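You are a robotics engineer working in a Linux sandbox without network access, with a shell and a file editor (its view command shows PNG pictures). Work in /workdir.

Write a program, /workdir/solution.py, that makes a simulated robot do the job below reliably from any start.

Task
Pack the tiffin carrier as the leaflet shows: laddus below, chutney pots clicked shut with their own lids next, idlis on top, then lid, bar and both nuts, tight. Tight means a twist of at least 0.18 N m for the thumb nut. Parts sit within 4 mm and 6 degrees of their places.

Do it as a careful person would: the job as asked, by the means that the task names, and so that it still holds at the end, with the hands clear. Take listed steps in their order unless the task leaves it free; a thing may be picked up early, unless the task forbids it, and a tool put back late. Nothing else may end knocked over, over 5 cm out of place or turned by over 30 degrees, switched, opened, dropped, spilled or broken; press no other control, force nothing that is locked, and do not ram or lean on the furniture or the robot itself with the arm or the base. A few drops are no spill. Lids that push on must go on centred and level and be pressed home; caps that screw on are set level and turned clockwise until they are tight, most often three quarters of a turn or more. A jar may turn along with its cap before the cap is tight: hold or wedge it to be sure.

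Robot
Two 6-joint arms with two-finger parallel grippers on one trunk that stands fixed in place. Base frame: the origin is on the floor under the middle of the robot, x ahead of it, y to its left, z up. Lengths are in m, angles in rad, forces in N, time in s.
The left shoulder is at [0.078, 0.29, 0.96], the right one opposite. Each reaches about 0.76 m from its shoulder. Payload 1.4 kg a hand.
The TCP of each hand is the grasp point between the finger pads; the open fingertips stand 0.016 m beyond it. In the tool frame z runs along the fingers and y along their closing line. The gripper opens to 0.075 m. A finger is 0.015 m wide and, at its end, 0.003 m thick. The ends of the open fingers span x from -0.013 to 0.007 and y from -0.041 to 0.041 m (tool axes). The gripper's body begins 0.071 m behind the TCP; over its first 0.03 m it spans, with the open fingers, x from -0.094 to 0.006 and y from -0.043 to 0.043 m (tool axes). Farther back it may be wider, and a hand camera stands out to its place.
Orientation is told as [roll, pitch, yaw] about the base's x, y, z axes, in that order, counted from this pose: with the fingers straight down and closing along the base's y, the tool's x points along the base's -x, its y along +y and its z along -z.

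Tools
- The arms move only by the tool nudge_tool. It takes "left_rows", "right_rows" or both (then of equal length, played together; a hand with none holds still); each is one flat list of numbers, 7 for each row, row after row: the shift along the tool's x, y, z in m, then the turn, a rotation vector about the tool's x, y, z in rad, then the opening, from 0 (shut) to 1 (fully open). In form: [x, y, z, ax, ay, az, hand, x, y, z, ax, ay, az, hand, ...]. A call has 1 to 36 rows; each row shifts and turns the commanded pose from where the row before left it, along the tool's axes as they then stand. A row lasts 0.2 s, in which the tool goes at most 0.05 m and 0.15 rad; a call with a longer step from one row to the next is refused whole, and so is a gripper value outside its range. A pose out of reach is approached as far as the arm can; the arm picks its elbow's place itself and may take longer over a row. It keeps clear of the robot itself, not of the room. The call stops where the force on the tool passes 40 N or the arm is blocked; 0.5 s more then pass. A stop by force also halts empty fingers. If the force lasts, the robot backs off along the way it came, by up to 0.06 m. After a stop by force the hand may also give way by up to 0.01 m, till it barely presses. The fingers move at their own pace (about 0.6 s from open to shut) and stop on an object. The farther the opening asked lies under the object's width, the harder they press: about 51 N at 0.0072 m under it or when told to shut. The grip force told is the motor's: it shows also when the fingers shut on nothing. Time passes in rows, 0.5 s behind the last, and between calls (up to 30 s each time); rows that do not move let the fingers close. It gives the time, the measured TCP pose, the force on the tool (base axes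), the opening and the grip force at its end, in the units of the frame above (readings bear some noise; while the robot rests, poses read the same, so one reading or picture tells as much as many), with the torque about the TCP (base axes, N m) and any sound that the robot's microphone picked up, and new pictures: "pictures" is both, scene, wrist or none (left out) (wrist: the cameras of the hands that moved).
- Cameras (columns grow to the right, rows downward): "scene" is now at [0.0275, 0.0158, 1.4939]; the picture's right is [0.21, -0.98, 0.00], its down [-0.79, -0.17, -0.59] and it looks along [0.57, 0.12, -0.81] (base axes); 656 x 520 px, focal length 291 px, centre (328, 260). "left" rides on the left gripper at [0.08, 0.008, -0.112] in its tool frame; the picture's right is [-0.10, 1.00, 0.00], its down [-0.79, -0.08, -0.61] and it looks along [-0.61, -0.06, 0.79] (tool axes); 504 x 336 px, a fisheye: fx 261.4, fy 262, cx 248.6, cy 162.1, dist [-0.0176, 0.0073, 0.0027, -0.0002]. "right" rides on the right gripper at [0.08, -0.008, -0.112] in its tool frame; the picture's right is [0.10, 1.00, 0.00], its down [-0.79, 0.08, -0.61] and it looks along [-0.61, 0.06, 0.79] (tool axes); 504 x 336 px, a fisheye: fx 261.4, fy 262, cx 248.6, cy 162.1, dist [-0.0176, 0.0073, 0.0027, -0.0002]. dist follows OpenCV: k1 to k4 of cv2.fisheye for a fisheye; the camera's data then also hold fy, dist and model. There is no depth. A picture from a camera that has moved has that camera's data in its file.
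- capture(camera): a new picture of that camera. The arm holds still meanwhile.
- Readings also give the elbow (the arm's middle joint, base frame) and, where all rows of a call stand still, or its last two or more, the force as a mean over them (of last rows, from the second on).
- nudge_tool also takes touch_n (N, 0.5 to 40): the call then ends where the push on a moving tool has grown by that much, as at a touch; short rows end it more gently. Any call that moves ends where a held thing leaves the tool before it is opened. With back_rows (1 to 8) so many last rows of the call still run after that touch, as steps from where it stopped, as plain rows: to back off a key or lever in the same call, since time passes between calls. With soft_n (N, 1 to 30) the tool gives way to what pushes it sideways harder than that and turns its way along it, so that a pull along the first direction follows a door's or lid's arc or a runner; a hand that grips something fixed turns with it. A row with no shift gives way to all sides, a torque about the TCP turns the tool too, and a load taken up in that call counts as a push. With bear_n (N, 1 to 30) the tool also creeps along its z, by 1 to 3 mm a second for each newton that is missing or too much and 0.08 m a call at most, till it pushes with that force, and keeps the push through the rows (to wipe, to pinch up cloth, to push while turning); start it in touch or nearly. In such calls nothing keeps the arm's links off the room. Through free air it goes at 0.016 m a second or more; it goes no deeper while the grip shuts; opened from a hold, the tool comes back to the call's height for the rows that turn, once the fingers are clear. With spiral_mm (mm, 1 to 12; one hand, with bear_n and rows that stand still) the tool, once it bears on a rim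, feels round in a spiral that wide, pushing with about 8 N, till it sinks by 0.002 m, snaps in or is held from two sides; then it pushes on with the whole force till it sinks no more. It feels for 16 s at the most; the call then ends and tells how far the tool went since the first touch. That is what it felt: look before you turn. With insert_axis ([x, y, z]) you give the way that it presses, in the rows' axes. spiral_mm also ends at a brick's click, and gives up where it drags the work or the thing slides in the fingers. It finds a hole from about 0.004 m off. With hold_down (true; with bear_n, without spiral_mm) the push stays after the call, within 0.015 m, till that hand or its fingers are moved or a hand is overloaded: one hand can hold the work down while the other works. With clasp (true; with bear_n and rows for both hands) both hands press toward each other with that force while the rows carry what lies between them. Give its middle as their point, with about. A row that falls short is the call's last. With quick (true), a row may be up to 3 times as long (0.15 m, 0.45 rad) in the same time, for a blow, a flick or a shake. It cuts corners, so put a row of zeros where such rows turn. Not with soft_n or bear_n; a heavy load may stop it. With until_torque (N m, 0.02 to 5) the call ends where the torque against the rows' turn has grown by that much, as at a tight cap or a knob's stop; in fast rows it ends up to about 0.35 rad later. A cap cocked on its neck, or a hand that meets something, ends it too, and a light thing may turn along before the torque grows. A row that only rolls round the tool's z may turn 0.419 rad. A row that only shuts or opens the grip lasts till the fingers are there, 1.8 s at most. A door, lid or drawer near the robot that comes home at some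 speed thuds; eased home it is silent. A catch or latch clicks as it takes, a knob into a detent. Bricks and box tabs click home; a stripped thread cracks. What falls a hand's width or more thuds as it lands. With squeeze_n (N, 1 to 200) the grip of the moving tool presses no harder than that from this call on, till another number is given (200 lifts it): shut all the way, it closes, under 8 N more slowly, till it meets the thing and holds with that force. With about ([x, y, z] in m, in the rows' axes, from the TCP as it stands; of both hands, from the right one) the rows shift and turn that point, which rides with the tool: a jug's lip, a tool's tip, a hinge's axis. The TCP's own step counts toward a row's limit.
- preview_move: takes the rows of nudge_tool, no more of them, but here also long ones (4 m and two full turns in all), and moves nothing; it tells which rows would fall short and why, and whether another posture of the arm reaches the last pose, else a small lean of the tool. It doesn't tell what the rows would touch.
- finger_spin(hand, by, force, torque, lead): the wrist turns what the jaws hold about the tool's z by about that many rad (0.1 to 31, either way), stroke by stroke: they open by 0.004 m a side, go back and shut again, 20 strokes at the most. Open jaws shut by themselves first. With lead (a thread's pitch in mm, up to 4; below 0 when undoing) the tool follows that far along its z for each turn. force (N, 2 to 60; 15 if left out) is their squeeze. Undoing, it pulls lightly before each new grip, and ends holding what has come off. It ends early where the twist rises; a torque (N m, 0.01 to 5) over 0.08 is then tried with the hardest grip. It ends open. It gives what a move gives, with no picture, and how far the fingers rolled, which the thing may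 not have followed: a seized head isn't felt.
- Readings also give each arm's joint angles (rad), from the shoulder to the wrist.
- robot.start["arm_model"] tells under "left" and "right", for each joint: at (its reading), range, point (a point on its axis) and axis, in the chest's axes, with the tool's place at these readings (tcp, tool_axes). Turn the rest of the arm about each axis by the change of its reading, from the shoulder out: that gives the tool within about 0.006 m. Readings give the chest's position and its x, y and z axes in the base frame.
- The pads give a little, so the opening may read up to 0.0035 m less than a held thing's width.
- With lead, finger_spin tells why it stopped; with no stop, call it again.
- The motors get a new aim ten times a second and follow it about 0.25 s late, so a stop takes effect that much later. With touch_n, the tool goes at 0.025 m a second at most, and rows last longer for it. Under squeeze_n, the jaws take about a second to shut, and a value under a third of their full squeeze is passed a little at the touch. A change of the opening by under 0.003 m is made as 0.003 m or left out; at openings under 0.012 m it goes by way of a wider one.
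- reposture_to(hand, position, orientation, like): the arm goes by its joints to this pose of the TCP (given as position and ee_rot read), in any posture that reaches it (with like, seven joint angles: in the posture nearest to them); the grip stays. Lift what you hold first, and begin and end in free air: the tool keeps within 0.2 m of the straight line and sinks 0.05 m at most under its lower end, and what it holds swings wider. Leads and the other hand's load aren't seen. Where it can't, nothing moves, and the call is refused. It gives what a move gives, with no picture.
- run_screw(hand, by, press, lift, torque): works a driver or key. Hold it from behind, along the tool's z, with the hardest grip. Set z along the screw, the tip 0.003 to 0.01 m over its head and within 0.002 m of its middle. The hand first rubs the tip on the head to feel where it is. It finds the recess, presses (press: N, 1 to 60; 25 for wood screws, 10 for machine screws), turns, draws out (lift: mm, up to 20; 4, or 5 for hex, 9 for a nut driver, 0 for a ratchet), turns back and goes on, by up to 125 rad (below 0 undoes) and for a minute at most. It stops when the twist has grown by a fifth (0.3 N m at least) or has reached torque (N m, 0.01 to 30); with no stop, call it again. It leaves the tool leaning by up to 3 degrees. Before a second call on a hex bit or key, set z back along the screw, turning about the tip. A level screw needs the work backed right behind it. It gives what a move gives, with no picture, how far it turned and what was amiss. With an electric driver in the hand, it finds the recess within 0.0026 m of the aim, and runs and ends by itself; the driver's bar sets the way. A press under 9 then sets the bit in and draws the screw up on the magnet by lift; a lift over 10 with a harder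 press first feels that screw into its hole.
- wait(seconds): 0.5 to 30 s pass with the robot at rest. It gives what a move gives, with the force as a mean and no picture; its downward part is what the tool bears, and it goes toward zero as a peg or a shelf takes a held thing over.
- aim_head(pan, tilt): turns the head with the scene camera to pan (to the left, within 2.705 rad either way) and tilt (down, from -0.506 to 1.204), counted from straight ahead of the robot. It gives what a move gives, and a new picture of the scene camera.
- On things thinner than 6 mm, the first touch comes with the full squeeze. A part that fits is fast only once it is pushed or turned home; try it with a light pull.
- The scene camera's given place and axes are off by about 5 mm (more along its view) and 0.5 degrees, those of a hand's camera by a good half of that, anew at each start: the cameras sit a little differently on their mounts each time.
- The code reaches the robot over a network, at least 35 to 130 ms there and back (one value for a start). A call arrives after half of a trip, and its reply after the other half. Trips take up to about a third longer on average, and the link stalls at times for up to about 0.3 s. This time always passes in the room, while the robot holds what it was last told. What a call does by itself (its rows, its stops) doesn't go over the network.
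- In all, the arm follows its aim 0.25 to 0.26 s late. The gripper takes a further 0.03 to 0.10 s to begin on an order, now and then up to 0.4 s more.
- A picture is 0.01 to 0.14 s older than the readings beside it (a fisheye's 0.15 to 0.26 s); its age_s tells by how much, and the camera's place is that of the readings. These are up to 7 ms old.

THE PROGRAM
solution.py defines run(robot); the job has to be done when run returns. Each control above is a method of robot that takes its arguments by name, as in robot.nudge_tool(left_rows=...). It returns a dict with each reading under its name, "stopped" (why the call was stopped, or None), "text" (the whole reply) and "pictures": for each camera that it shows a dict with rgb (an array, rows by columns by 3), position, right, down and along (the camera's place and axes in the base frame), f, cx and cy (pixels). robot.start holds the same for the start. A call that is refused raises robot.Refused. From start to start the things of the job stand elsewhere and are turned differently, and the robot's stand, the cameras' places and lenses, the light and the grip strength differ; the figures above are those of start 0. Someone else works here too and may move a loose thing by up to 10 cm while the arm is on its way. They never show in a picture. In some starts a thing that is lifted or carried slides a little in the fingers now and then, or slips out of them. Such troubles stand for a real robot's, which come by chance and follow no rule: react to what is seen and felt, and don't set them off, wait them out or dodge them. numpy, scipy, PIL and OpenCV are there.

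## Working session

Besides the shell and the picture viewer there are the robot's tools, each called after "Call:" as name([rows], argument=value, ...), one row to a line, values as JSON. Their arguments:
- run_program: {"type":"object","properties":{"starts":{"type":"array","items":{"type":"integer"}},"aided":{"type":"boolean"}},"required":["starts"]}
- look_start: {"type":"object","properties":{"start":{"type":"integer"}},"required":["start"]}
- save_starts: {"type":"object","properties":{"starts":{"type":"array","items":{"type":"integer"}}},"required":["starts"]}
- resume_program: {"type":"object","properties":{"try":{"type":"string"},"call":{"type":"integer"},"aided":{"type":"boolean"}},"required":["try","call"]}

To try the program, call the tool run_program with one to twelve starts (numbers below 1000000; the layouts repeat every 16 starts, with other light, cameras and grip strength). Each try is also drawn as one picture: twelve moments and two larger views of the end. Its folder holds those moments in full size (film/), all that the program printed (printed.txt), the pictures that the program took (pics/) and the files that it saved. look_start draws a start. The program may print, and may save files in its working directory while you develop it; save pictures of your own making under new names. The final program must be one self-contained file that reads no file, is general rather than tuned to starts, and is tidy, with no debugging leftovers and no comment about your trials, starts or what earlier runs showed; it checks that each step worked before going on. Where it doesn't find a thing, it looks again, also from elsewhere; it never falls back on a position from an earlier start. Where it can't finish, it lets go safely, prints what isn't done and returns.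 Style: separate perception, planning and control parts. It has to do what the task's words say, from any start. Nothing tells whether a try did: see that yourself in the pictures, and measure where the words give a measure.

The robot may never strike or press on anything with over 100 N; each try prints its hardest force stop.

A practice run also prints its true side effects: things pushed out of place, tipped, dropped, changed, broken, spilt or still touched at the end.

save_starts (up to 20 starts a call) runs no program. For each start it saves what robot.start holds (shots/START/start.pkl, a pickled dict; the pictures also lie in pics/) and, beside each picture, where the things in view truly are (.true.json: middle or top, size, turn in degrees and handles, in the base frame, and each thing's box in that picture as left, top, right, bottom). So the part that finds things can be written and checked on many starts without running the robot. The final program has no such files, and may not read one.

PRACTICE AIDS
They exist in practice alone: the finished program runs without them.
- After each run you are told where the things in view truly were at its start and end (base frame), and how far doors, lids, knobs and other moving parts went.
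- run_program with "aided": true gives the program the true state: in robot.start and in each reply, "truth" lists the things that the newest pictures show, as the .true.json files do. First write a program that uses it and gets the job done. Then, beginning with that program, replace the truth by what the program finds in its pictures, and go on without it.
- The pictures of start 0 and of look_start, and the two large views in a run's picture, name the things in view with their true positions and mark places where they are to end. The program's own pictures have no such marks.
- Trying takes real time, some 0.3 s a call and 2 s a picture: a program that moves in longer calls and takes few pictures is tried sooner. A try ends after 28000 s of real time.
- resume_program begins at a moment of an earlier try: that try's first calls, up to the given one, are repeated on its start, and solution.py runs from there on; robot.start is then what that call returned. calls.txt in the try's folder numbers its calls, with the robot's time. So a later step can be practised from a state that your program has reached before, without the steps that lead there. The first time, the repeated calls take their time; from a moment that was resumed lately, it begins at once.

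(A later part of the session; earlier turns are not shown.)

```bash
cd /workdir; cat src/c_parts.py
```

```text
# =====================================================================================
# The parts. Each has its origin in the middle of its underside and its x along the
# line of the rods. An outline is a list of edges: points, directions along the edge,
# outward directions, and the shade in which the part stands out from what lies behind.
# Its bulk is a list of upright cans: x, y, inner radius, outer radius, bottom, top.
# =====================================================================================

TABLE_Z = 0.74
TRAY_HALF_X, TRAY_HALF_Y, TRAY_RIM, TRAY_FLOOR = 0.160, 0.155, 0.0146, 0.004
ROD_X, ROD_R, TIP_R, ROD_TOP, THREAD_START = 0.0685, 0.0029, 0.0027, 0.181, 0.161
PLATE_R, PLATE_H, LUG_X, LUG_Y = 0.0603, 0.0088, 0.079, 0.012
TIN_R, TIN_H, TIN_WALL, TIN_FLOOR, TIN_FOOT, DIVIDER_H = 0.0586, 0.0477, 0.002, 0.006, 0.003, 0.017
EAR_R, HOLE_R, EAR_H, TIN_EAR_Z, LID_EAR_Z = 0.0088, 0.0035, 0.003, 0.044, 0.0063
LID_R, LID_EDGE, KNOB_R, KNOB_TOP = 0.0587, 0.0041, 0.0169, 0.0185
LADDU_R, LADDU_CUP = 0.0168, 0.002
IDLI_R, IDLI_H = 0.0192, 0.023
POT_R, POT_FOOT, POT_H, SEAT_X, SEAT_R, SEAT_H = 0.0214, 0.0209, 0.0267, 0.027, 0.024, 0.009
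CAP_R, CAP_H, CAP_SKIRT = 0.0247, 0.0096, 0.004
BAR_X, BAR_Y, BAR_TOP, BAR_HOLE_R = 0.0788, 0.0104, 0.0145, 0.0036
HANDLE_X, HANDLE_R, HANDLE_Z, STAY_X = 0.021, 0.007, 0.048, 0.024
NUT_R, NUT_H, BORE_R, COLLAR_R, COLLAR_H = 0.01265, 0.018, 0.0032, 0.009, 0.0049
NUT_SLIDE, NUT_TRAVEL, PITCH = 0.008, 0.006, 0.001     # a nut slides onto its rod, then is screwed down
TIN_STEP, FOOD_RING = 0.045, 0.0323
TILTS = np.arange(0.0, 0.95, 0.1)       # how far the fingers may lean away from the arm


def ring(centre, radius, shade, count, arc=(0.0, 2 * np.pi), out=1):
    a = arc[0] + (arc[1] - arc[0]) * (np.arange(count) + 0.5) / count
    return centre + radius * heading(a), heading(a + np.pi / 2), out * heading(a), shade


def line(a, b, out, shade, count):
    a, b = np.asarray(a, float), np.asarray(b, float)
    t = (np.arange(count)[:, None] + 0.5) / count
    return a + t * (b - a), np.tile(unit(b - a), (count, 1)), np.tile(unit(out), (count, 1)), shade


def cylinder_sides(eye, a, b, radius, shade, count):
    """The two straight edges of a cylinder's silhouette."""
    axis = unit(b - a)
    toward = eye - a - axis * ((eye - a) @ axis)
    cosine = min(radius / np.linalg.norm(toward), 1.0)
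    outs = [cosine * unit(toward) + s * np.sqrt(1 - cosine ** 2) * np.cross(axis, unit(toward)) for s in (1, -1)]
    return [line(a + radius * out, b + radius * out, out, shade, count) for out in outs]


def rounded(eye, radius, height, shade, count, arc=np.pi):
    """Silhouette of a ball, or of a disc with a round edge, up to an angle either side of its top."""
    centre = EZ * height / 2
    view = unit(eye - centre)
    side = unit(np.cross(EZ + 0.001 * EX, view))
    a = arc * (2 * np.arange(count)[:, None] + 1 - count) / count
    out = np.cos(a) * np.cross(view, side) + np.sin(a) * side
    for _ in range(3):
        points = centre + (radius - height / 2) * unit(out * [1, 1, 0]) + height / 2 * out
        rays = unit(eye - points)
        out = unit(out - rays * (out * rays).sum(1, keepdims=True))
    return points, np.cross(rays, out), out, shade


def ear_edges(z):
    edges = []
    for a in (0.0, np.pi):
        centre = ROD_X * heading(a) + EZ * z
        edges += [ring(centre, EAR_R, "shiny", 18, (a - 2.2, a + 2.2)), ring(centre, HOLE_R, "shiny", 10, out=-1)]
    return edges


def rim_edges(radius, z):
    return [ring(EZ * z, radius, "steel", 36, (a + 0.2, a + np.pi - 0.2)) for a in (0.0, np.pi)]


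def pinches(c, inset, lowest=0.002):
    """Hand poses (rows of coordinates) with the pads on a point, this far from the fingers' ends."""
    T = hand_pose(c) @ pose(p=[0.4 * inset - 0.0005, 0, inset - FINGERTIP[0, 2]])
    T[:, 2, 3] += np.maximum(lowest - carried(T, np.c_[FINGERTIP, [0, 0]])[..., 2].min(1), 0)
    return T


def upright_pinches(z, inset, lowest=0.002, rolls=(0.0,)):
    return pinches(grid([0], [0], [z], rolls, -TILTS, [0]), inset, lowest)


class Part:
    name = ""
    period = None       # turn after which the part looks the same; None if it is round
    plain = 0           # how many points at the head of its outline do not tell how it is turned
    radius = 0.0
    height = 0.0
    face = 0.0          # height at which it shows as a patch of its colour
    floor = None        # height at which a small thing would lie on it
    colour = "grey"
    weight = 0.0
    width = 0.0         # between the fingers
    squeeze = FULL_SQUEEZE
    spare = 0.014       # by how much the fingers stand wider on their way to it
    release = 0.0045    # and when they leave it
    hole = None         # height at which it first meets the rods, if it goes on them
    catch = 0.0015      # how far off a rod may be and still slip in
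    sight = 0.004       # from how far above the rods' tips it is aimed
    drops = (0.0,)      # heights over its place from which it may be let go
    play = 0.004        # how far from its place it may be seen

    def __repr__(self):
        return self.name

    def turns(self):
        """The turns after which it looks the same."""
        return np.array([flat_pose(0, 0, 0, a) for a in np.arange(0, 2 * np.pi - 0.01, self.period or np.pi / 12)])

    def holds(self):
        """Poses of a hand that holds it, but for those turns."""
        raise NotImplementedError

    def fittings(self):
        """Further cans that a hand must keep off."""
        return []

    def outline(self, eye):
        raise NotImplementedError

    def cans(self):
        return [(0, 0, 0, self.radius, 0, self.height)]


class Tray(Part):
    name, period, radius, height, colour = "tray", np.pi, TRAY_HALF_X, TRAY_RIM, "purple"

    def outline(self, eye):
        x, y, z, c = TRAY_HALF_X, TRAY_HALF_Y, TRAY_RIM, 0.025
        return ([line((s * x, c - y, z), (s * x, y - c, z), s * EX, "purple", 24) for s in (1, -1)]
                + [line((c - x, s * y, z), (x - c, s * y, z), s * EY, "purple", 24) for s in (1, -1)])

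    def cans(self):
        return []


class Frame(Part):
    name, period, plain, radius, height, face = "frame", np.pi, 60, PLATE_R, PLATE_H, PLATE_H
    width, spare, release, weight = 2 * ROD_R, 0.024, 0.016, 4.6

    def fittings(self):
        return [(s * ROD_X, 0, 0, ROD_R + 0.004, 0, ROD_TOP + 0.002) for s in (1, -1)]

    def holds(self):
        """On a rod, closing about along the line of the rods, so that it cannot swing between the pads."""
        yaws = np.radians(np.r_[-120:-59:15, 60:121:15])
        return pinches(grid([ROD_X], [0], [0.145], [0], -TILTS[1::2], yaws), 0.010)

    def outline(self, eye):
        edges = [ring(EZ * PLATE_H, PLATE_R, "steel", 30, (a + 0.3, a + np.pi - 0.3)) for a in (0.0, np.pi)]
        for s in (1, -1):
            near, end, foot = (np.array([s * x, 0, PLATE_H]) for x in (PLATE_R + 0.003, LUG_X, ROD_X))
            edges.append(line(end - 0.009 * EY, end + 0.009 * EY, s * EX, "steel", 5))
            edges += [line(near + t * LUG_Y * EY, end + t * LUG_Y * EY, t * EY, "steel", 5) for t in (1, -1)]
            thread, tip = (foot + EZ * (z - PLATE_H) for z in (THREAD_START, ROD_TOP))
            edges += cylinder_sides(eye, thread + 0.002 * EZ, tip - 0.002 * EZ, ROD_R, "steel", 8)
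            edges.append(ring(tip, 0.7 * ROD_R, "steel", 3, bearing(foot - eye) + np.array([-0.6, 0.6])))
        return edges

    def cans(self):
        return ([(0, 0, 0, PLATE_R, 0, PLATE_H)]
                + [(s * ROD_X, 0, 0, r, 0, z) for s in (1, -1) for r, z in ((LUG_Y, PLATE_H), (ROD_R, ROD_TOP))])


class StackedFrame(Frame):
    """The frame under the full stack, where the tips of its rods are all that counts."""

    plain, radius = 0, ROD_R

    def outline(self, eye):
        edges = []
        for tip in grid([-ROD_X, ROD_X], [0], [ROD_TOP]):
            edges.append(ring(tip, TIP_R, "shiny", 8, bearing(tip - eye) + np.array([-1.4, 1.4])))
            edges += cylinder_sides(eye, tip - 0.008 * EZ, tip - 0.001 * EZ, ROD_R, "shiny", 6)
        return edges


class Tin(Part):
    name, period, plain, radius, height, face = "tin", np.pi, 72, TIN_R, TIN_H, TIN_H
    width, spare, release, weight, hole, floor = 0.004, 0.022, 0.008, 0.8, TIN_EAR_Z - EAR_H, TIN_FLOOR

    def holds(self):
        a, side, tilt = grid(np.radians(np.arange(60, 121, 10)), [1, -1], TILTS).T
        wall = (TIN_R - TIN_WALL) * heading(a) + EZ * (TIN_H - 0.014)
        return pinches(np.c_[wall, 0 * a, -tilt, a + side * np.pi / 2], 0.006)

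    def outline(self, eye):
        return rim_edges(TIN_R, TIN_H) + ear_edges(TIN_EAR_Z)

    def cans(self):
        return ([(0, 0, TIN_R - TIN_WALL, TIN_R, 0, TIN_H), (0, 0, 0, TIN_R, 0, TIN_FLOOR)]
                + [(s * ROD_X, 0, HOLE_R, EAR_R, TIN_EAR_Z - EAR_H, TIN_EAR_Z) for s in (1, -1)])


class DividedTin(Tin):
    name = "divided tin"

    def fittings(self):
        return [(*xy, 0, 0.0015, 0, DIVIDER_H) for t in np.linspace(-0.054, 0.054, 28) for xy in ((t, 0), (0, t))]


class PotTin(Tin):
    name = "pot tin"


class Lid(Part):
    name, period, plain, radius, height, face = "lid", np.pi, 72, LID_R, KNOB_TOP, LID_EDGE
    width, release, weight, hole, floor = 2 * KNOB_R, 0.010, 0.5, LID_EAR_Z - EAR_H, LID_EDGE

    def holds(self):
        return pinches(grid([0], [0], [0.013], [0], -TILTS, np.arange(12) * np.pi / 12), 0.003, 0.0085)

    def outline(self, eye):
        return rim_edges(LID_R, LID_EDGE) + ear_edges(LID_EAR_Z)

    def cans(self):
        return ([(0, 0, 0, LID_R, 0, LID_EDGE), (0, 0, 0, KNOB_R, 0, KNOB_TOP)]
                + [(s * ROD_X, 0, HOLE_R, EAR_R, LID_EAR_Z - EAR_H, LID_EAR_Z) for s in (1, -1)])


class Laddu(Part):
    name, radius, height, face, colour = "laddu", LADDU_R, 2 * LADDU_R, LADDU_R, "orange"
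    width, squeeze, drops, play = 2 * LADDU_R, SOFT_SQUEEZE, (0.001, 0.004), 0.007

    def holds(self):
        return upright_pinches(LADDU_R, 0.003, rolls=(-0.1, 0.0, 0.1))

    def outline(self, eye):
        return [rounded(eye, LADDU_R, 2 * LADDU_R, "orange", 32)]

    def cans(self):
        return [(0, 0, 0, LADDU_R * r, 0, LADDU_R * (1 + h)) for r, h in ((1, 0.4), (0.85, 0.75), (0.55, 1))]


class Idli(Part):
    name, radius, height, face, colour = "idli", IDLI_R, IDLI_H, IDLI_H / 2, "white"
    width, squeeze, drops, play = 2 * IDLI_R, SOFT_SQUEEZE, (0.005, 0.008), 0.007

    def holds(self):
        return upright_pinches(IDLI_H / 2, 0.003, rolls=(-0.14, 0.0, 0.14))

    def outline(self, eye):
        return [rounded(eye, IDLI_R, IDLI_H, "pale", 30, 2.3)]

    def cans(self):
        return [(0, 0, 0, IDLI_R, 0, 0.7 * IDLI_H), (0, 0, 0, 0.75 * IDLI_R, 0, IDLI_H)]


class Pot(Part):
    radius, height, face = POT_R, POT_H, POT_H / 2
    width, squeeze, spare = 2 * POT_R, LIGHT_SQUEEZE, 0.012

    def __init__(self, colour):
        self.name, self.colour = colour + " pot", colour

    def holds(self):
        return upright_pinches(POT_H - 0.008, 0.005)

    def outline(self, eye):
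        a = bearing(eye)
        return [ring(EZ * POT_H, POT_R, self.colour, 32, (a + 1.1, a + 2 * np.pi - 1.1)),
                ring(EZ * 0.0, POT_FOOT, self.colour, 12, (a - 1.35, a + 1.35))]


class Cap(Part):
    radius, height, face = CAP_R, CAP_H, CAP_H / 2
    width, squeeze, spare = 2 * CAP_R, LIGHT_SQUEEZE, 0.011

    def __init__(self, colour):
        self.name, self.colour = colour + " pot lid", colour

    def holds(self):
        return upright_pinches(0.005, 0.003, 0.0015)

    def outline(self, eye):
        a = bearing(eye)
        return [ring(EZ * CAP_H, CAP_R, self.colour, 28, (a + 1.2, a + 2 * np.pi - 1.2)),
                ring(EZ * 0.0, CAP_R, self.colour, 18, (a - 1.3, a + 1.3))]


class Bar(Part):
    name, period, radius, height, face = "bar", np.pi, BAR_Y, BAR_TOP, BAR_TOP
    width, release, weight, hole = 0.052, 0.010, 0.5, 0.0

    def holds(self):
        return pinches(grid([0], [0], [HANDLE_Z - 0.004], [0], -TILTS, [np.pi / 2]), 0.008)

    def outline(self, eye):
        x, y, z = BAR_X, BAR_Y, BAR_TOP
        edges = [line((-x, s * y, z), (x, s * y, z), s * EY, "steel", 24) for s in (1, -1)]
        edges += [line((s * x, -y, z), (s * x, y, z), s * EX, "steel", 8) for s in (1, -1)]
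        edges += [ring(np.array([s * ROD_X, 0, z]), BAR_HOLE_R, "dark", 10) for s in (1, -1)]
        ends = [np.array([s * 0.8 * HANDLE_X, 0, HANDLE_Z]) for s in (1, -1)]
        return edges + cylinder_sides(eye, *ends, HANDLE_R, "dark", 8)

    def cans(self):
        return ([(x, 0, 0, BAR_Y, 0, BAR_TOP) for x in np.linspace(-ROD_X, ROD_X, 9)]
                + [(x, 0, 0, HANDLE_R, HANDLE_Z - HANDLE_R, HANDLE_Z + HANDLE_R) for x in np.linspace(-0.018, 0.018, 5)])


class Nut(Part):
    name, radius, height, face, colour = "nut", NUT_R, NUT_H, NUT_H / 2, "black"
    width, release, hole, catch, sight = 2 * NUT_R, 0.012, 0.0, 0.001, 0.015

    def holds(self):
        return pinches(grid([0], [0], [0.011], [0], [-0.4, -0.5, -0.6, -0.7], [0]), 0.003, 0.006)

    @staticmethod
    def turning_holds():
        """At these leans the wrist stays about over the nut while the hand turns round it."""
        return pinches(grid([0], [0], [0.011], [0], [-0.25, -0.35, -0.15, -0.5, -0.6, -0.7, -0.8], [0]), 0.003, 0.006)

    def outline(self, eye):
        a, across = bearing(eye), np.linspace(-0.9, 0.9, 18) * NUT_R
        depths = [np.sqrt(np.maximum(r ** 2 - across ** 2, 0)) for r in (NUT_R, COLLAR_R)]
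        collar = (depths[1] > 0.003) & (depths[0] - depths[1] < COLLAR_H * np.hypot(*eye[:2]) / eye[2])
        r, z = np.where(collar, [[COLLAR_R], [0.0]], [[NUT_R], [COLLAR_H]])[..., None]
        out = heading(a + np.arcsin(across / r[:, 0]))
        return [ring(EZ * NUT_H, NUT_R, "steel", 18, (a + 1.9, a + 2 * np.pi - 1.9)), ring(EZ * NUT_H, BORE_R, "dark", 10),
                (r * out + z * EZ, np.cross(EZ, out), out, "dark")]

    def cans(self):
        return [(0, 0, 0, COLLAR_R, 0, COLLAR_H), (0, 0, 0, NUT_R, COLLAR_H, NUT_H)]
```

```bash
cd /workdir; cat src/e_world.py
```

```text
# =====================================================================================
# Perception 2: the world. One Kalman filter holds the errors of both arms, of the scene
# camera and of every thing's pose, so each picture calibrates the robot as well.
# =====================================================================================

HANDS = ("left", "right")
CELL = 0.002
GOOD_SHARE, CLEAR_SHARE = 0.5, 0.7      # of a part's edges that lie where they should
SLIDE = np.array([0.0006, 0.0001, 0.0006, 0.008, 0.015, 0.008])     # of a thing in the fingers, between two looks


def other_hand(hand):
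    return HANDS[1 - HANDS.index(hand)]


def on_level(shift, yaw):
    """Spread of a pose that may change only by sliding on a level top."""
    return np.array([shift, shift, 0.0, 0.0, 0.0, yaw])


def all_round(shift, angle):
    return np.array([shift] * 3 + [angle] * 3)


def first_spread(part):
    spread = on_level(0.004, 0.08 if part.period else 0.0)
    spread[2] = LADDU_CUP if isinstance(part, Laddu) else 0.0
    return spread


def is_over(T, thing):
    return np.hypot(*(T - thing.pose)[:2, 3]) < thing.part.radius


def placed_cans(cans, T):
    cans = np.array(cans, float).reshape(-1, 6)
    feet = apply(T, cans[:, [0, 1, 4]])
    return np.c_[feet[:, :2], cans[:, 2:4], feet[:, 2], feet[:, 2] + cans[:, 5] - cans[:, 4]]


class Thing:
    def __init__(self, part, T, slot):
        self.part = part
        self.pose = T           # in the holder's tool frame while it is held, else in the base frame
        self.slot = slot
        self.holder = None
        self.packed = False     # moves along with the frame
        self.done = False       # is where the leaflet wants it
        self.covered = False    # no longer worth looking for
        self.home = T           # where it last stood loose
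        self.lost = False
        self.sight = "unseen"   # in the last picture: "seen", "missed" or "unseen"
        self.share = 0.0
        self.credit = 0         # times seen, less times missed

    def __repr__(self):
        return self.part.name

    @property
    def opening(self):
        """Of the fingers on their way to it."""
        return self.part.width + (self.part.release + 0.002 if self.packed else self.part.spare)


class World:
    def __init__(self, start):
        self.arms = {hand: ArmModel(start, hand) for hand in HANDS}
        self.slots = {"left": slice(0, 36), "right": slice(36, 72), "scene": slice(72, 78)}
        self.doubt = np.diag(np.r_[ArmModel.SPREAD, ArmModel.SPREAD, 0.005, 0.005, 0.008, [0.01] * 3] ** 2)
        self.scene_error = np.zeros(6)
        self.last_q = {hand: arm.q for hand, arm in self.arms.items()}
        self.gains = {camera: (np.ones(3), 0) for camera in self.slots}
        self.things = []

    # ---- state ----

    def add(self, part, T, spread):
        n = len(self.doubt)
        self.things.append(Thing(part, T, slice(n, n + 6)))
        self.doubt = np.pad(self.doubt, (0, 6))
        self.doubt[n:, n:] = np.diag(spread ** 2)
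        return self.things[-1]

    def remove(self, thing):
        self.things.remove(thing)
        self.doubt[thing.slot] = 0
        self.doubt[:, thing.slot] = 0

    def state(self):
        return (self.doubt.copy(), self.scene_error, [arm.errors.copy() for arm in self.arms.values()],
                [thing.pose for thing in self.things])

    def restore(self, state):
        """Forgets what was learnt since that state."""
        self.doubt, self.scene_error = state[0].copy(), state[1]
        for arm, errors in zip(self.arms.values(), state[2]):
            arm.errors = errors.copy()
        for thing, T in zip(self.things, state[3]):
            thing.pose = T

    def all(self, kind):
        return [thing for thing in self.things if isinstance(thing.part, kind)]

    def where(self, thing):
        return self.arms[thing.holder].tool() @ thing.pose if thing.holder else thing.pose

    def camera(self, picture):
        if picture.camera == "scene":
            return picture.stated @ small_move(self.scene_error)
        return self.arms[picture.camera].camera()

    def cans(self, without=()):
        """Bulk of the things, in the base frame."""
        return np.vstack([placed_cans([], np.eye(4))] + [placed_cans(thing.part.cans(), self.where(thing))
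                                                         for thing in self.things if not (thing in without or thing.lost)])

    def ground(self, point):
        """Height of the tray or table under a point."""
        for tray in self.all(Tray):
            x, y, _ = np.abs(apply(inverse(tray.pose), point))
            if x < TRAY_HALF_X and y < TRAY_HALF_Y:
                return TABLE_Z + TRAY_FLOOR
        return TABLE_Z

    def deck(self, part):
        """The uppermost tin or lid of the carrier, if this part could have fallen onto it, and the height of its floor."""
        decks = [(thing, thing.pose[2, 3] + thing.part.floor) for thing in self.things
                 if thing.done and thing.part.floor and not part.period]
        return max(decks, key=lambda deck: deck[1], default=(None, None))

    def hand_motion(self, hand):
        J = np.zeros((6, len(self.doubt)))
        if hand:
            J[:, self.slots[hand]] = self.arms[hand].sensitivity()
        return J

    def camera_motion(self, picture):
        J = self.hand_motion(picture.camera if picture.camera in HANDS else None)
        last = self.slots[picture.camera].stop
        J[:, last - 6:last] = adjoint(self.camera(picture))
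        return J

    def relative_motion(self, thing, motion):
        """How a thing moves (in its own frame) with the state, against something that has this motion."""
        J = adjoint(inverse(self.where(thing))) @ (self.hand_motion(thing.holder) - motion)
        J[:, thing.slot] += np.eye(6)
        return J

    def correct(self, x):
        for hand, arm in self.arms.items():
            arm.errors = arm.errors + x[self.slots[hand]]
        self.scene_error = self.scene_error + x[self.slots["scene"]]
        for thing in self.things:
            thing.pose = thing.pose @ small_move(x[thing.slot])

    def loosen(self, things, spread, about_pose=None):
        """These things may have moved together by so much, in the axes of a pose (else of the first)."""
        about_pose = self.where(things[0]) if about_pose is None else about_pose
        G = np.zeros((len(self.doubt), 6))
        for thing in things:
            G[thing.slot] = adjoint(inverse(self.where(thing)) @ about_pose) * spread
        self.doubt += G @ G.T

    def group(self, thing):
        return [thing] + [other for other in self.things if thing.packed and other.packed and other is not thing]

    def hand_over(self, thing, holder):
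        """Lets a thing ride with a hand, or with the table if the holder is None."""
        T, J = self.where(thing), self.relative_motion(thing, self.hand_motion(holder))
        self.doubt[thing.slot] = J @ self.doubt
        self.doubt[:, thing.slot] = self.doubt @ J.T
        thing.holder = holder
        thing.pose = inverse(self.arms[holder].tool()) @ T if holder else T

    def put(self, thing, T, spread, on=None):
        """Sets a thing's pose (base frame) afresh; if it rests on another, it shares that one's doubt."""
        thing.pose, thing.holder, thing.lost = T, None, False
        thing.packed, thing.done = bool(on) or isinstance(thing.part, Frame), False
        J = np.zeros((6, len(self.doubt)))
        if on:
            J[:, on.slot] = adjoint(inverse(T) @ on.pose)
        self.doubt[thing.slot] = J @ self.doubt
        self.doubt[:, thing.slot] = self.doubt @ J.T
        self.doubt[thing.slot, thing.slot] += np.diag(spread ** 2)

    def set_down(self, thing):
        """A thing has come to stand level, about under where it left the hand."""
        T, (deck, level) = self.where(thing), self.deck(thing.part)
        if not (deck and is_over(T, deck)):
            deck, level = None, self.ground(T[:3, 3])
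        self.put(thing, flat_pose(*T[:2, 3], level, yaw_of(T)), first_spread(thing.part), deck)

    def let_drift(self):
        """What the arm models do not explain changes as the arms move."""
        for hand, arm in self.arms.items():
            keep = 0.98 * np.exp(-np.linalg.norm((arm.q - self.last_q[hand]) * [3, 3, 3, 2, 2, 1]))
            index = np.arange(len(self.doubt))[self.slots[hand]][ArmModel.DRIFT]
            arm.errors[ArmModel.DRIFT] *= keep
            self.doubt[index] *= keep
            self.doubt[:, index] *= keep
            self.doubt[index, index] += (1 - keep ** 2) * ArmModel.DRIFT_SPREAD ** 2
            self.last_q[hand] = arm.q

    # ---- pictures ----

    def develop(self, camera, shot):
        """Makes a picture of a shot: colours balanced, the robot masked out."""
        (old, weight), (new, count) = self.gains[camera], colour_gains(shot)
        if count:
            self.gains[camera] = (old * weight + new * count) / (weight + count), weight + count
        picture = Picture(camera, shot, self.gains[camera][0])
        self.let_drift()
        to_camera = inverse(self.camera(picture))
        for hand, arm in self.arms.items():
            if hand == camera:
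                picture.cover(carried(to_camera @ arm.tool(), hand_spheres(arm.opening)[:-len(CAMERA_BOOM)]), 4)
            else:
                picture.cover(carried(to_camera, arm.spheres()), 5)
        return picture

    def shown(self, picture, part, T, without):
        """Which points of a part's outline are in plain view at this pose."""
        camera = self.camera(picture)
        eye = apply(inverse(T), camera[:3, 3])
        points = joined(part.outline(eye))[0]
        seen = apply(inverse(camera) @ T, points)
        shown = (seen[:, 2] > 0.02) & (np.linalg.norm(seen, axis=1) < (1.5 if picture.camera == "scene" else 0.55))
        if (shown & picture.is_free(picture.pixel(seen))).sum() < 8:
            return np.zeros(len(points), bool)
        if part.period:
            shown &= ~hidden(points, eye, np.array(part.cans()), -0.0007)
        return shown & ~hidden(apply(T, points) + 0.0015 * EZ, camera[:3, 3], self.cans(without), 0.001)

    def observe(self, picture, tries=1):
        """Fits every known thing in the picture, the surest first, and learns from each."""
        for thing in sorted(self.things, key=lambda t: (t.holder != picture.camera, -t.part.radius)):
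            thing.sight = "unseen"
            if not (thing.covered or thing.lost):
                self.track(picture, thing, tries)

    def track(self, picture, thing, tries=1):
        shown = self.shown(picture, thing.part, self.where(thing), [thing])
        if not shown.any():
            return
        J = self.relative_motion(thing, self.camera_motion(picture))
        doubt = J @ self.doubt @ J.T + np.diag(on_level(0.001, 0.015 if thing.part.period else 0.0) ** 2)
        guess = inverse(self.camera(picture)) @ self.where(thing)
        if isinstance(thing.part, Tray) and np.trace(doubt[:3, :3]) > 0.005 ** 2:
            guess, doubt = rough_tray_pose(picture, guess, doubt)
        best, dice = None, np.random.default_rng(0)
        for attempt in range(tries):
            off = dice.multivariate_normal(np.zeros(6), doubt, check_valid="ignore") * (attempt > 0)
            sighting = Sighting(picture, thing.part, guess @ small_move(off), doubt, shown)
            if best is None or sighting.support > best.support:
                best = sighting
            if best.share > 0.8:
                break
        thing.share, thing.sight = best.share, "unseen"
        if best.expected < max(FEWEST_POINTS, 0.2 * len(shown)):
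            return
        if best.share >= GOOD_SHARE:
            thing.sight = "seen"
            thing.credit += 1
            self.fuse(picture, thing, best)
        elif best.share < 0.35:
            thing.sight = "missed"
            thing.credit -= 1

    def regain(self, picture, thing, spread, about_pose=None, sinking=False):
        """Looks for a thing in a wider range round where it should be; if sinking, it can only be lower down."""
        before, sight, share, place = self.state(), thing.sight, thing.share, self.where(thing)
        self.loosen([thing], spread, about_pose)
        self.track(picture, thing, 10)
        x, y, z = (self.where(thing) - place)[:3, 3]
        if thing.sight != "seen" or thing.share < 0.55 + 0.45 * share or sinking and -z < max(np.hypot(x, y), 0.002):
            self.restore(before)
            thing.sight, thing.share = sight, share

    def fuse(self, picture, thing, sighting):
        def linearised():
            miss = move_of(inverse(self.where(thing)) @ self.camera(picture) @ sighting.pose)
            H = sighting.rows @ self.relative_motion(thing, self.camera_motion(picture))
            return sighting.rows @ miss + sighting.rest, H, H @ self.doubt @ H.T + np.eye(len(H))

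        miss, H, S = linearised()
        if miss @ np.linalg.solve(S, miss) > 30:
            if thing.holder and sighting.share < CLEAR_SHARE:
                return
            if thing.holder:
                self.loosen([thing], 4 * SLIDE, self.arms[thing.holder].tool())
            elif thing.packed:
                self.loosen(self.group(thing), on_level(0.002, 0.02))
                self.loosen([thing], all_round(0.0005, 0.005) * (not isinstance(thing.part, Frame)))
            elif not isinstance(thing.part, Tray):
                self.loosen([thing], on_level(0.003, 0.03 if thing.part.period else 0.0))
            miss, H, S = linearised()
        noise = max(1.0, miss @ np.linalg.solve(S, miss) / 12)
        x = np.zeros(len(self.doubt))
        for _ in range(2):
            miss, H, S = linearised()
            gain = np.linalg.solve(S + (noise ** 2 - 1) * np.eye(len(H)), H @ self.doubt).T
            step = gain @ (miss + H @ x) - x
            self.correct(step)
            x += step
        self.doubt -= gain @ H @ self.doubt
        self.doubt = (self.doubt + self.doubt.T) / 2

    # ---- finding things afresh ----

    def top_view(self, picture, colour, centre, half):
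        """Cells on a level through the centre: their places, which have the colour, which are in view."""
        ticks = np.arange(-half, half, CELL)
        places = (grid(ticks, ticks, [0.0]) + centre).reshape(len(ticks), len(ticks), 3)
        seen = apply(inverse(self.camera(picture)), places)
        at = picture.pixel(seen)
        free = picture.is_free(at) & (seen[..., 2] > 0.02)
        return places, np.float32(free & picture.has_colour(at, colour)), np.float32(free)

    def find_trays(self, picture):
        """Poses of the trays that show in the picture."""
        places, purple, _ = self.top_view(picture, "purple", np.array([0.55, 0.0, TABLE_Z + TRAY_RIM]), 0.85)
        purple = cv2.morphologyEx(np.uint8(purple), cv2.MORPH_OPEN, np.ones((3, 3), np.uint8))
        labels, count = ndimage.label(ndimage.binary_closing(purple, iterations=3))
        poses = []
        for label in range(1, count + 1):
            points = np.float32(places[labels == label][:, :2])
            if len(points) * CELL ** 2 > 0.025:
                (x, y), size, angle = cv2.minAreaRect(points)
                if 0.27 < min(size) and max(size) < 0.38:
                    poses.append(flat_pose(x, y, TABLE_Z, wrap(np.radians(angle), np.pi / 2)))
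        return poses

    def patches(self, picture, part, centre, half):
        """Places and turns at which a patch of the part's colour has about its shape, the best first."""
        places, coloured, free = self.top_view(picture, part.colour, centre + EZ * part.face, half + 0.09)
        cans = np.array(part.cans(), float)
        size = int((np.abs(cans[:, 0]) + cans[:, 3]).max() / CELL) + 6
        cells = grid(*[np.arange(-size, size + 1) * CELL] * 2, [0.0])
        yaws = np.arange(0, part.period, np.pi / 18) if part.period else [0.0]
        scores = []
        for yaw in yaws:
            local = cells @ turn(EZ * yaw)
            outside = (np.linalg.norm(local[:, None, :2] - cans[:, :2], axis=2) - cans[:, 3]).min(1)
            score = 0.0
            for sign, kernel in ((1, (outside < 0) & (outside > -0.025)), (-1, (outside > 0.003) & (outside < 0.011))):
                kernel = np.float32(kernel.reshape(2 * size + 1, -1)) / kernel.sum()
                score += sign * cv2.filter2D(coloured, -1, kernel) / np.maximum(cv2.filter2D(free, -1, kernel), 0.6)
            scores.append(score)
        best = np.max(scores, 0)
        near = np.abs(places - centre)[..., :2].max(-1) < half
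        peaks = np.argwhere(near & (best > 0.22) & (best >= ndimage.maximum_filter(best, 11)))
        peaks = sorted(map(tuple, peaks), key=lambda cell: -best[cell])[:10]
        return [(places[cell], yaws[np.argmax([score[cell] for score in scores])]) for cell in peaks]

    def is_vacant(self, part, T):
        return not any(self.overlaps(part, T, other.part, other.pose) for other in self.things
                       if not (other.lost or other.holder))

    def find(self, picture, part, centre, half, level=None):
        """Poses at which a part that is not yet known shows near a place, the clearest first."""
        level_at = self.ground if level is None else lambda point: level
        found = []
        for place, yaw in self.patches(picture, part, np.r_[centre[:2], level_at(centre)], half):
            T = flat_pose(*place[:2], level_at(place), yaw)
            if not self.is_vacant(part, T):
                continue
            camera, shown = self.camera(picture), self.shown(picture, part, T, [])
            if shown.sum() < 0.4 * len(shown):
                continue
            doubt = np.diag(np.array([0.004, 0.004, 0.001, 0.004, 0.004, 0.1 if part.period else 0.0]) ** 2)
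            sighting = Sighting(picture, part, inverse(camera) @ T, doubt, shown, lenient=False)
            if sighting.share > 0.6 and sighting.expected > 0.4 * len(shown) and sighting.marks >= FEWEST_POINTS:
                T = camera @ sighting.pose
                found.append((sighting.support, flat_pose(*T[:2, 3], level_at(place), yaw_of(T))))
        return [T for _, T in sorted(found, key=lambda pair: -pair[0])]

    def refind(self, picture, thing, half=0.13, centre=None):
        """Looks for a thing that may have been moved; the carrier moves as a whole."""
        carrying, old = thing.packed and thing.part.period, thing.pose
        group = self.group(thing) if carrying else [thing]
        for member in group:
            member.lost = True
        found = self.find(picture, thing.part, old[:3, 3] if centre is None else centre, half,
                          old[2, 3] if carrying else None)
        deck, level = (None, None) if found else self.deck(thing.part)
        if deck:
            found = [T for T in self.find(picture, thing.part, deck.pose[:3, 3], deck.part.radius, level) if is_over(T, deck)]
        for member in group:
            member.lost = False
        if found:
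            new = min(found[0] @ thing.part.turns(), key=lambda T: gap(T, old)[1])
            if carrying:
                for member in group:
                    member.pose = new @ inverse(old) @ member.pose
                self.loosen(group, first_spread(thing.part))
            else:
                self.put(thing, new, first_spread(thing.part), deck)
            self.track(picture, thing)
        return bool(found)

    @staticmethod
    def overlaps(part, T, other, other_T):
        if isinstance(other, Tray) or not -other.height + 0.005 < other_T[2, 3] - T[2, 3] < part.height - 0.005:
            return False
        return any(np.linalg.norm((apply(other_T, [x, y, 0]) - T[:3, 3])[:2]) < 0.8 * (r + part.radius)
                   for x, y, _, r, _, _ in other.cans() if not (other.height > part.height + 0.01 and r > 0.05
                                                                and T[2, 3] > other_T[2, 3] + 0.001))

    def seat_evidence(self, picture, tin):
        """Positive where a tin shows the two seats of the pots, negative where it shows dividers."""
        T = inverse(self.camera(picture)) @ self.where(tin)
        eye = inverse(T)[:3, 3]
        seats = [ring(np.array([s * SEAT_X, 0, SEAT_H]), SEAT_R, "steel", 40) for s in (1, -1)]
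        walls = [line(-0.05 * a + EZ * DIVIDER_H, 0.05 * a + EZ * DIVIDER_H, b, "steel", 40) for a, b in ((EX, EY), (EY, EX))]
        means = []
        for points, _, out, _ in (joined(seats), joined(walls)):
            strength, free = picture.line_strength(apply(T, points), out @ T[:3, :3].T)
            free &= ~hidden(points, eye, np.array(tin.part.cans()), 0.001)
            if free.sum() < 20:
                return 0.0
            means.append(np.median(strength[free]))
        return float(means[0] - means[1])
```

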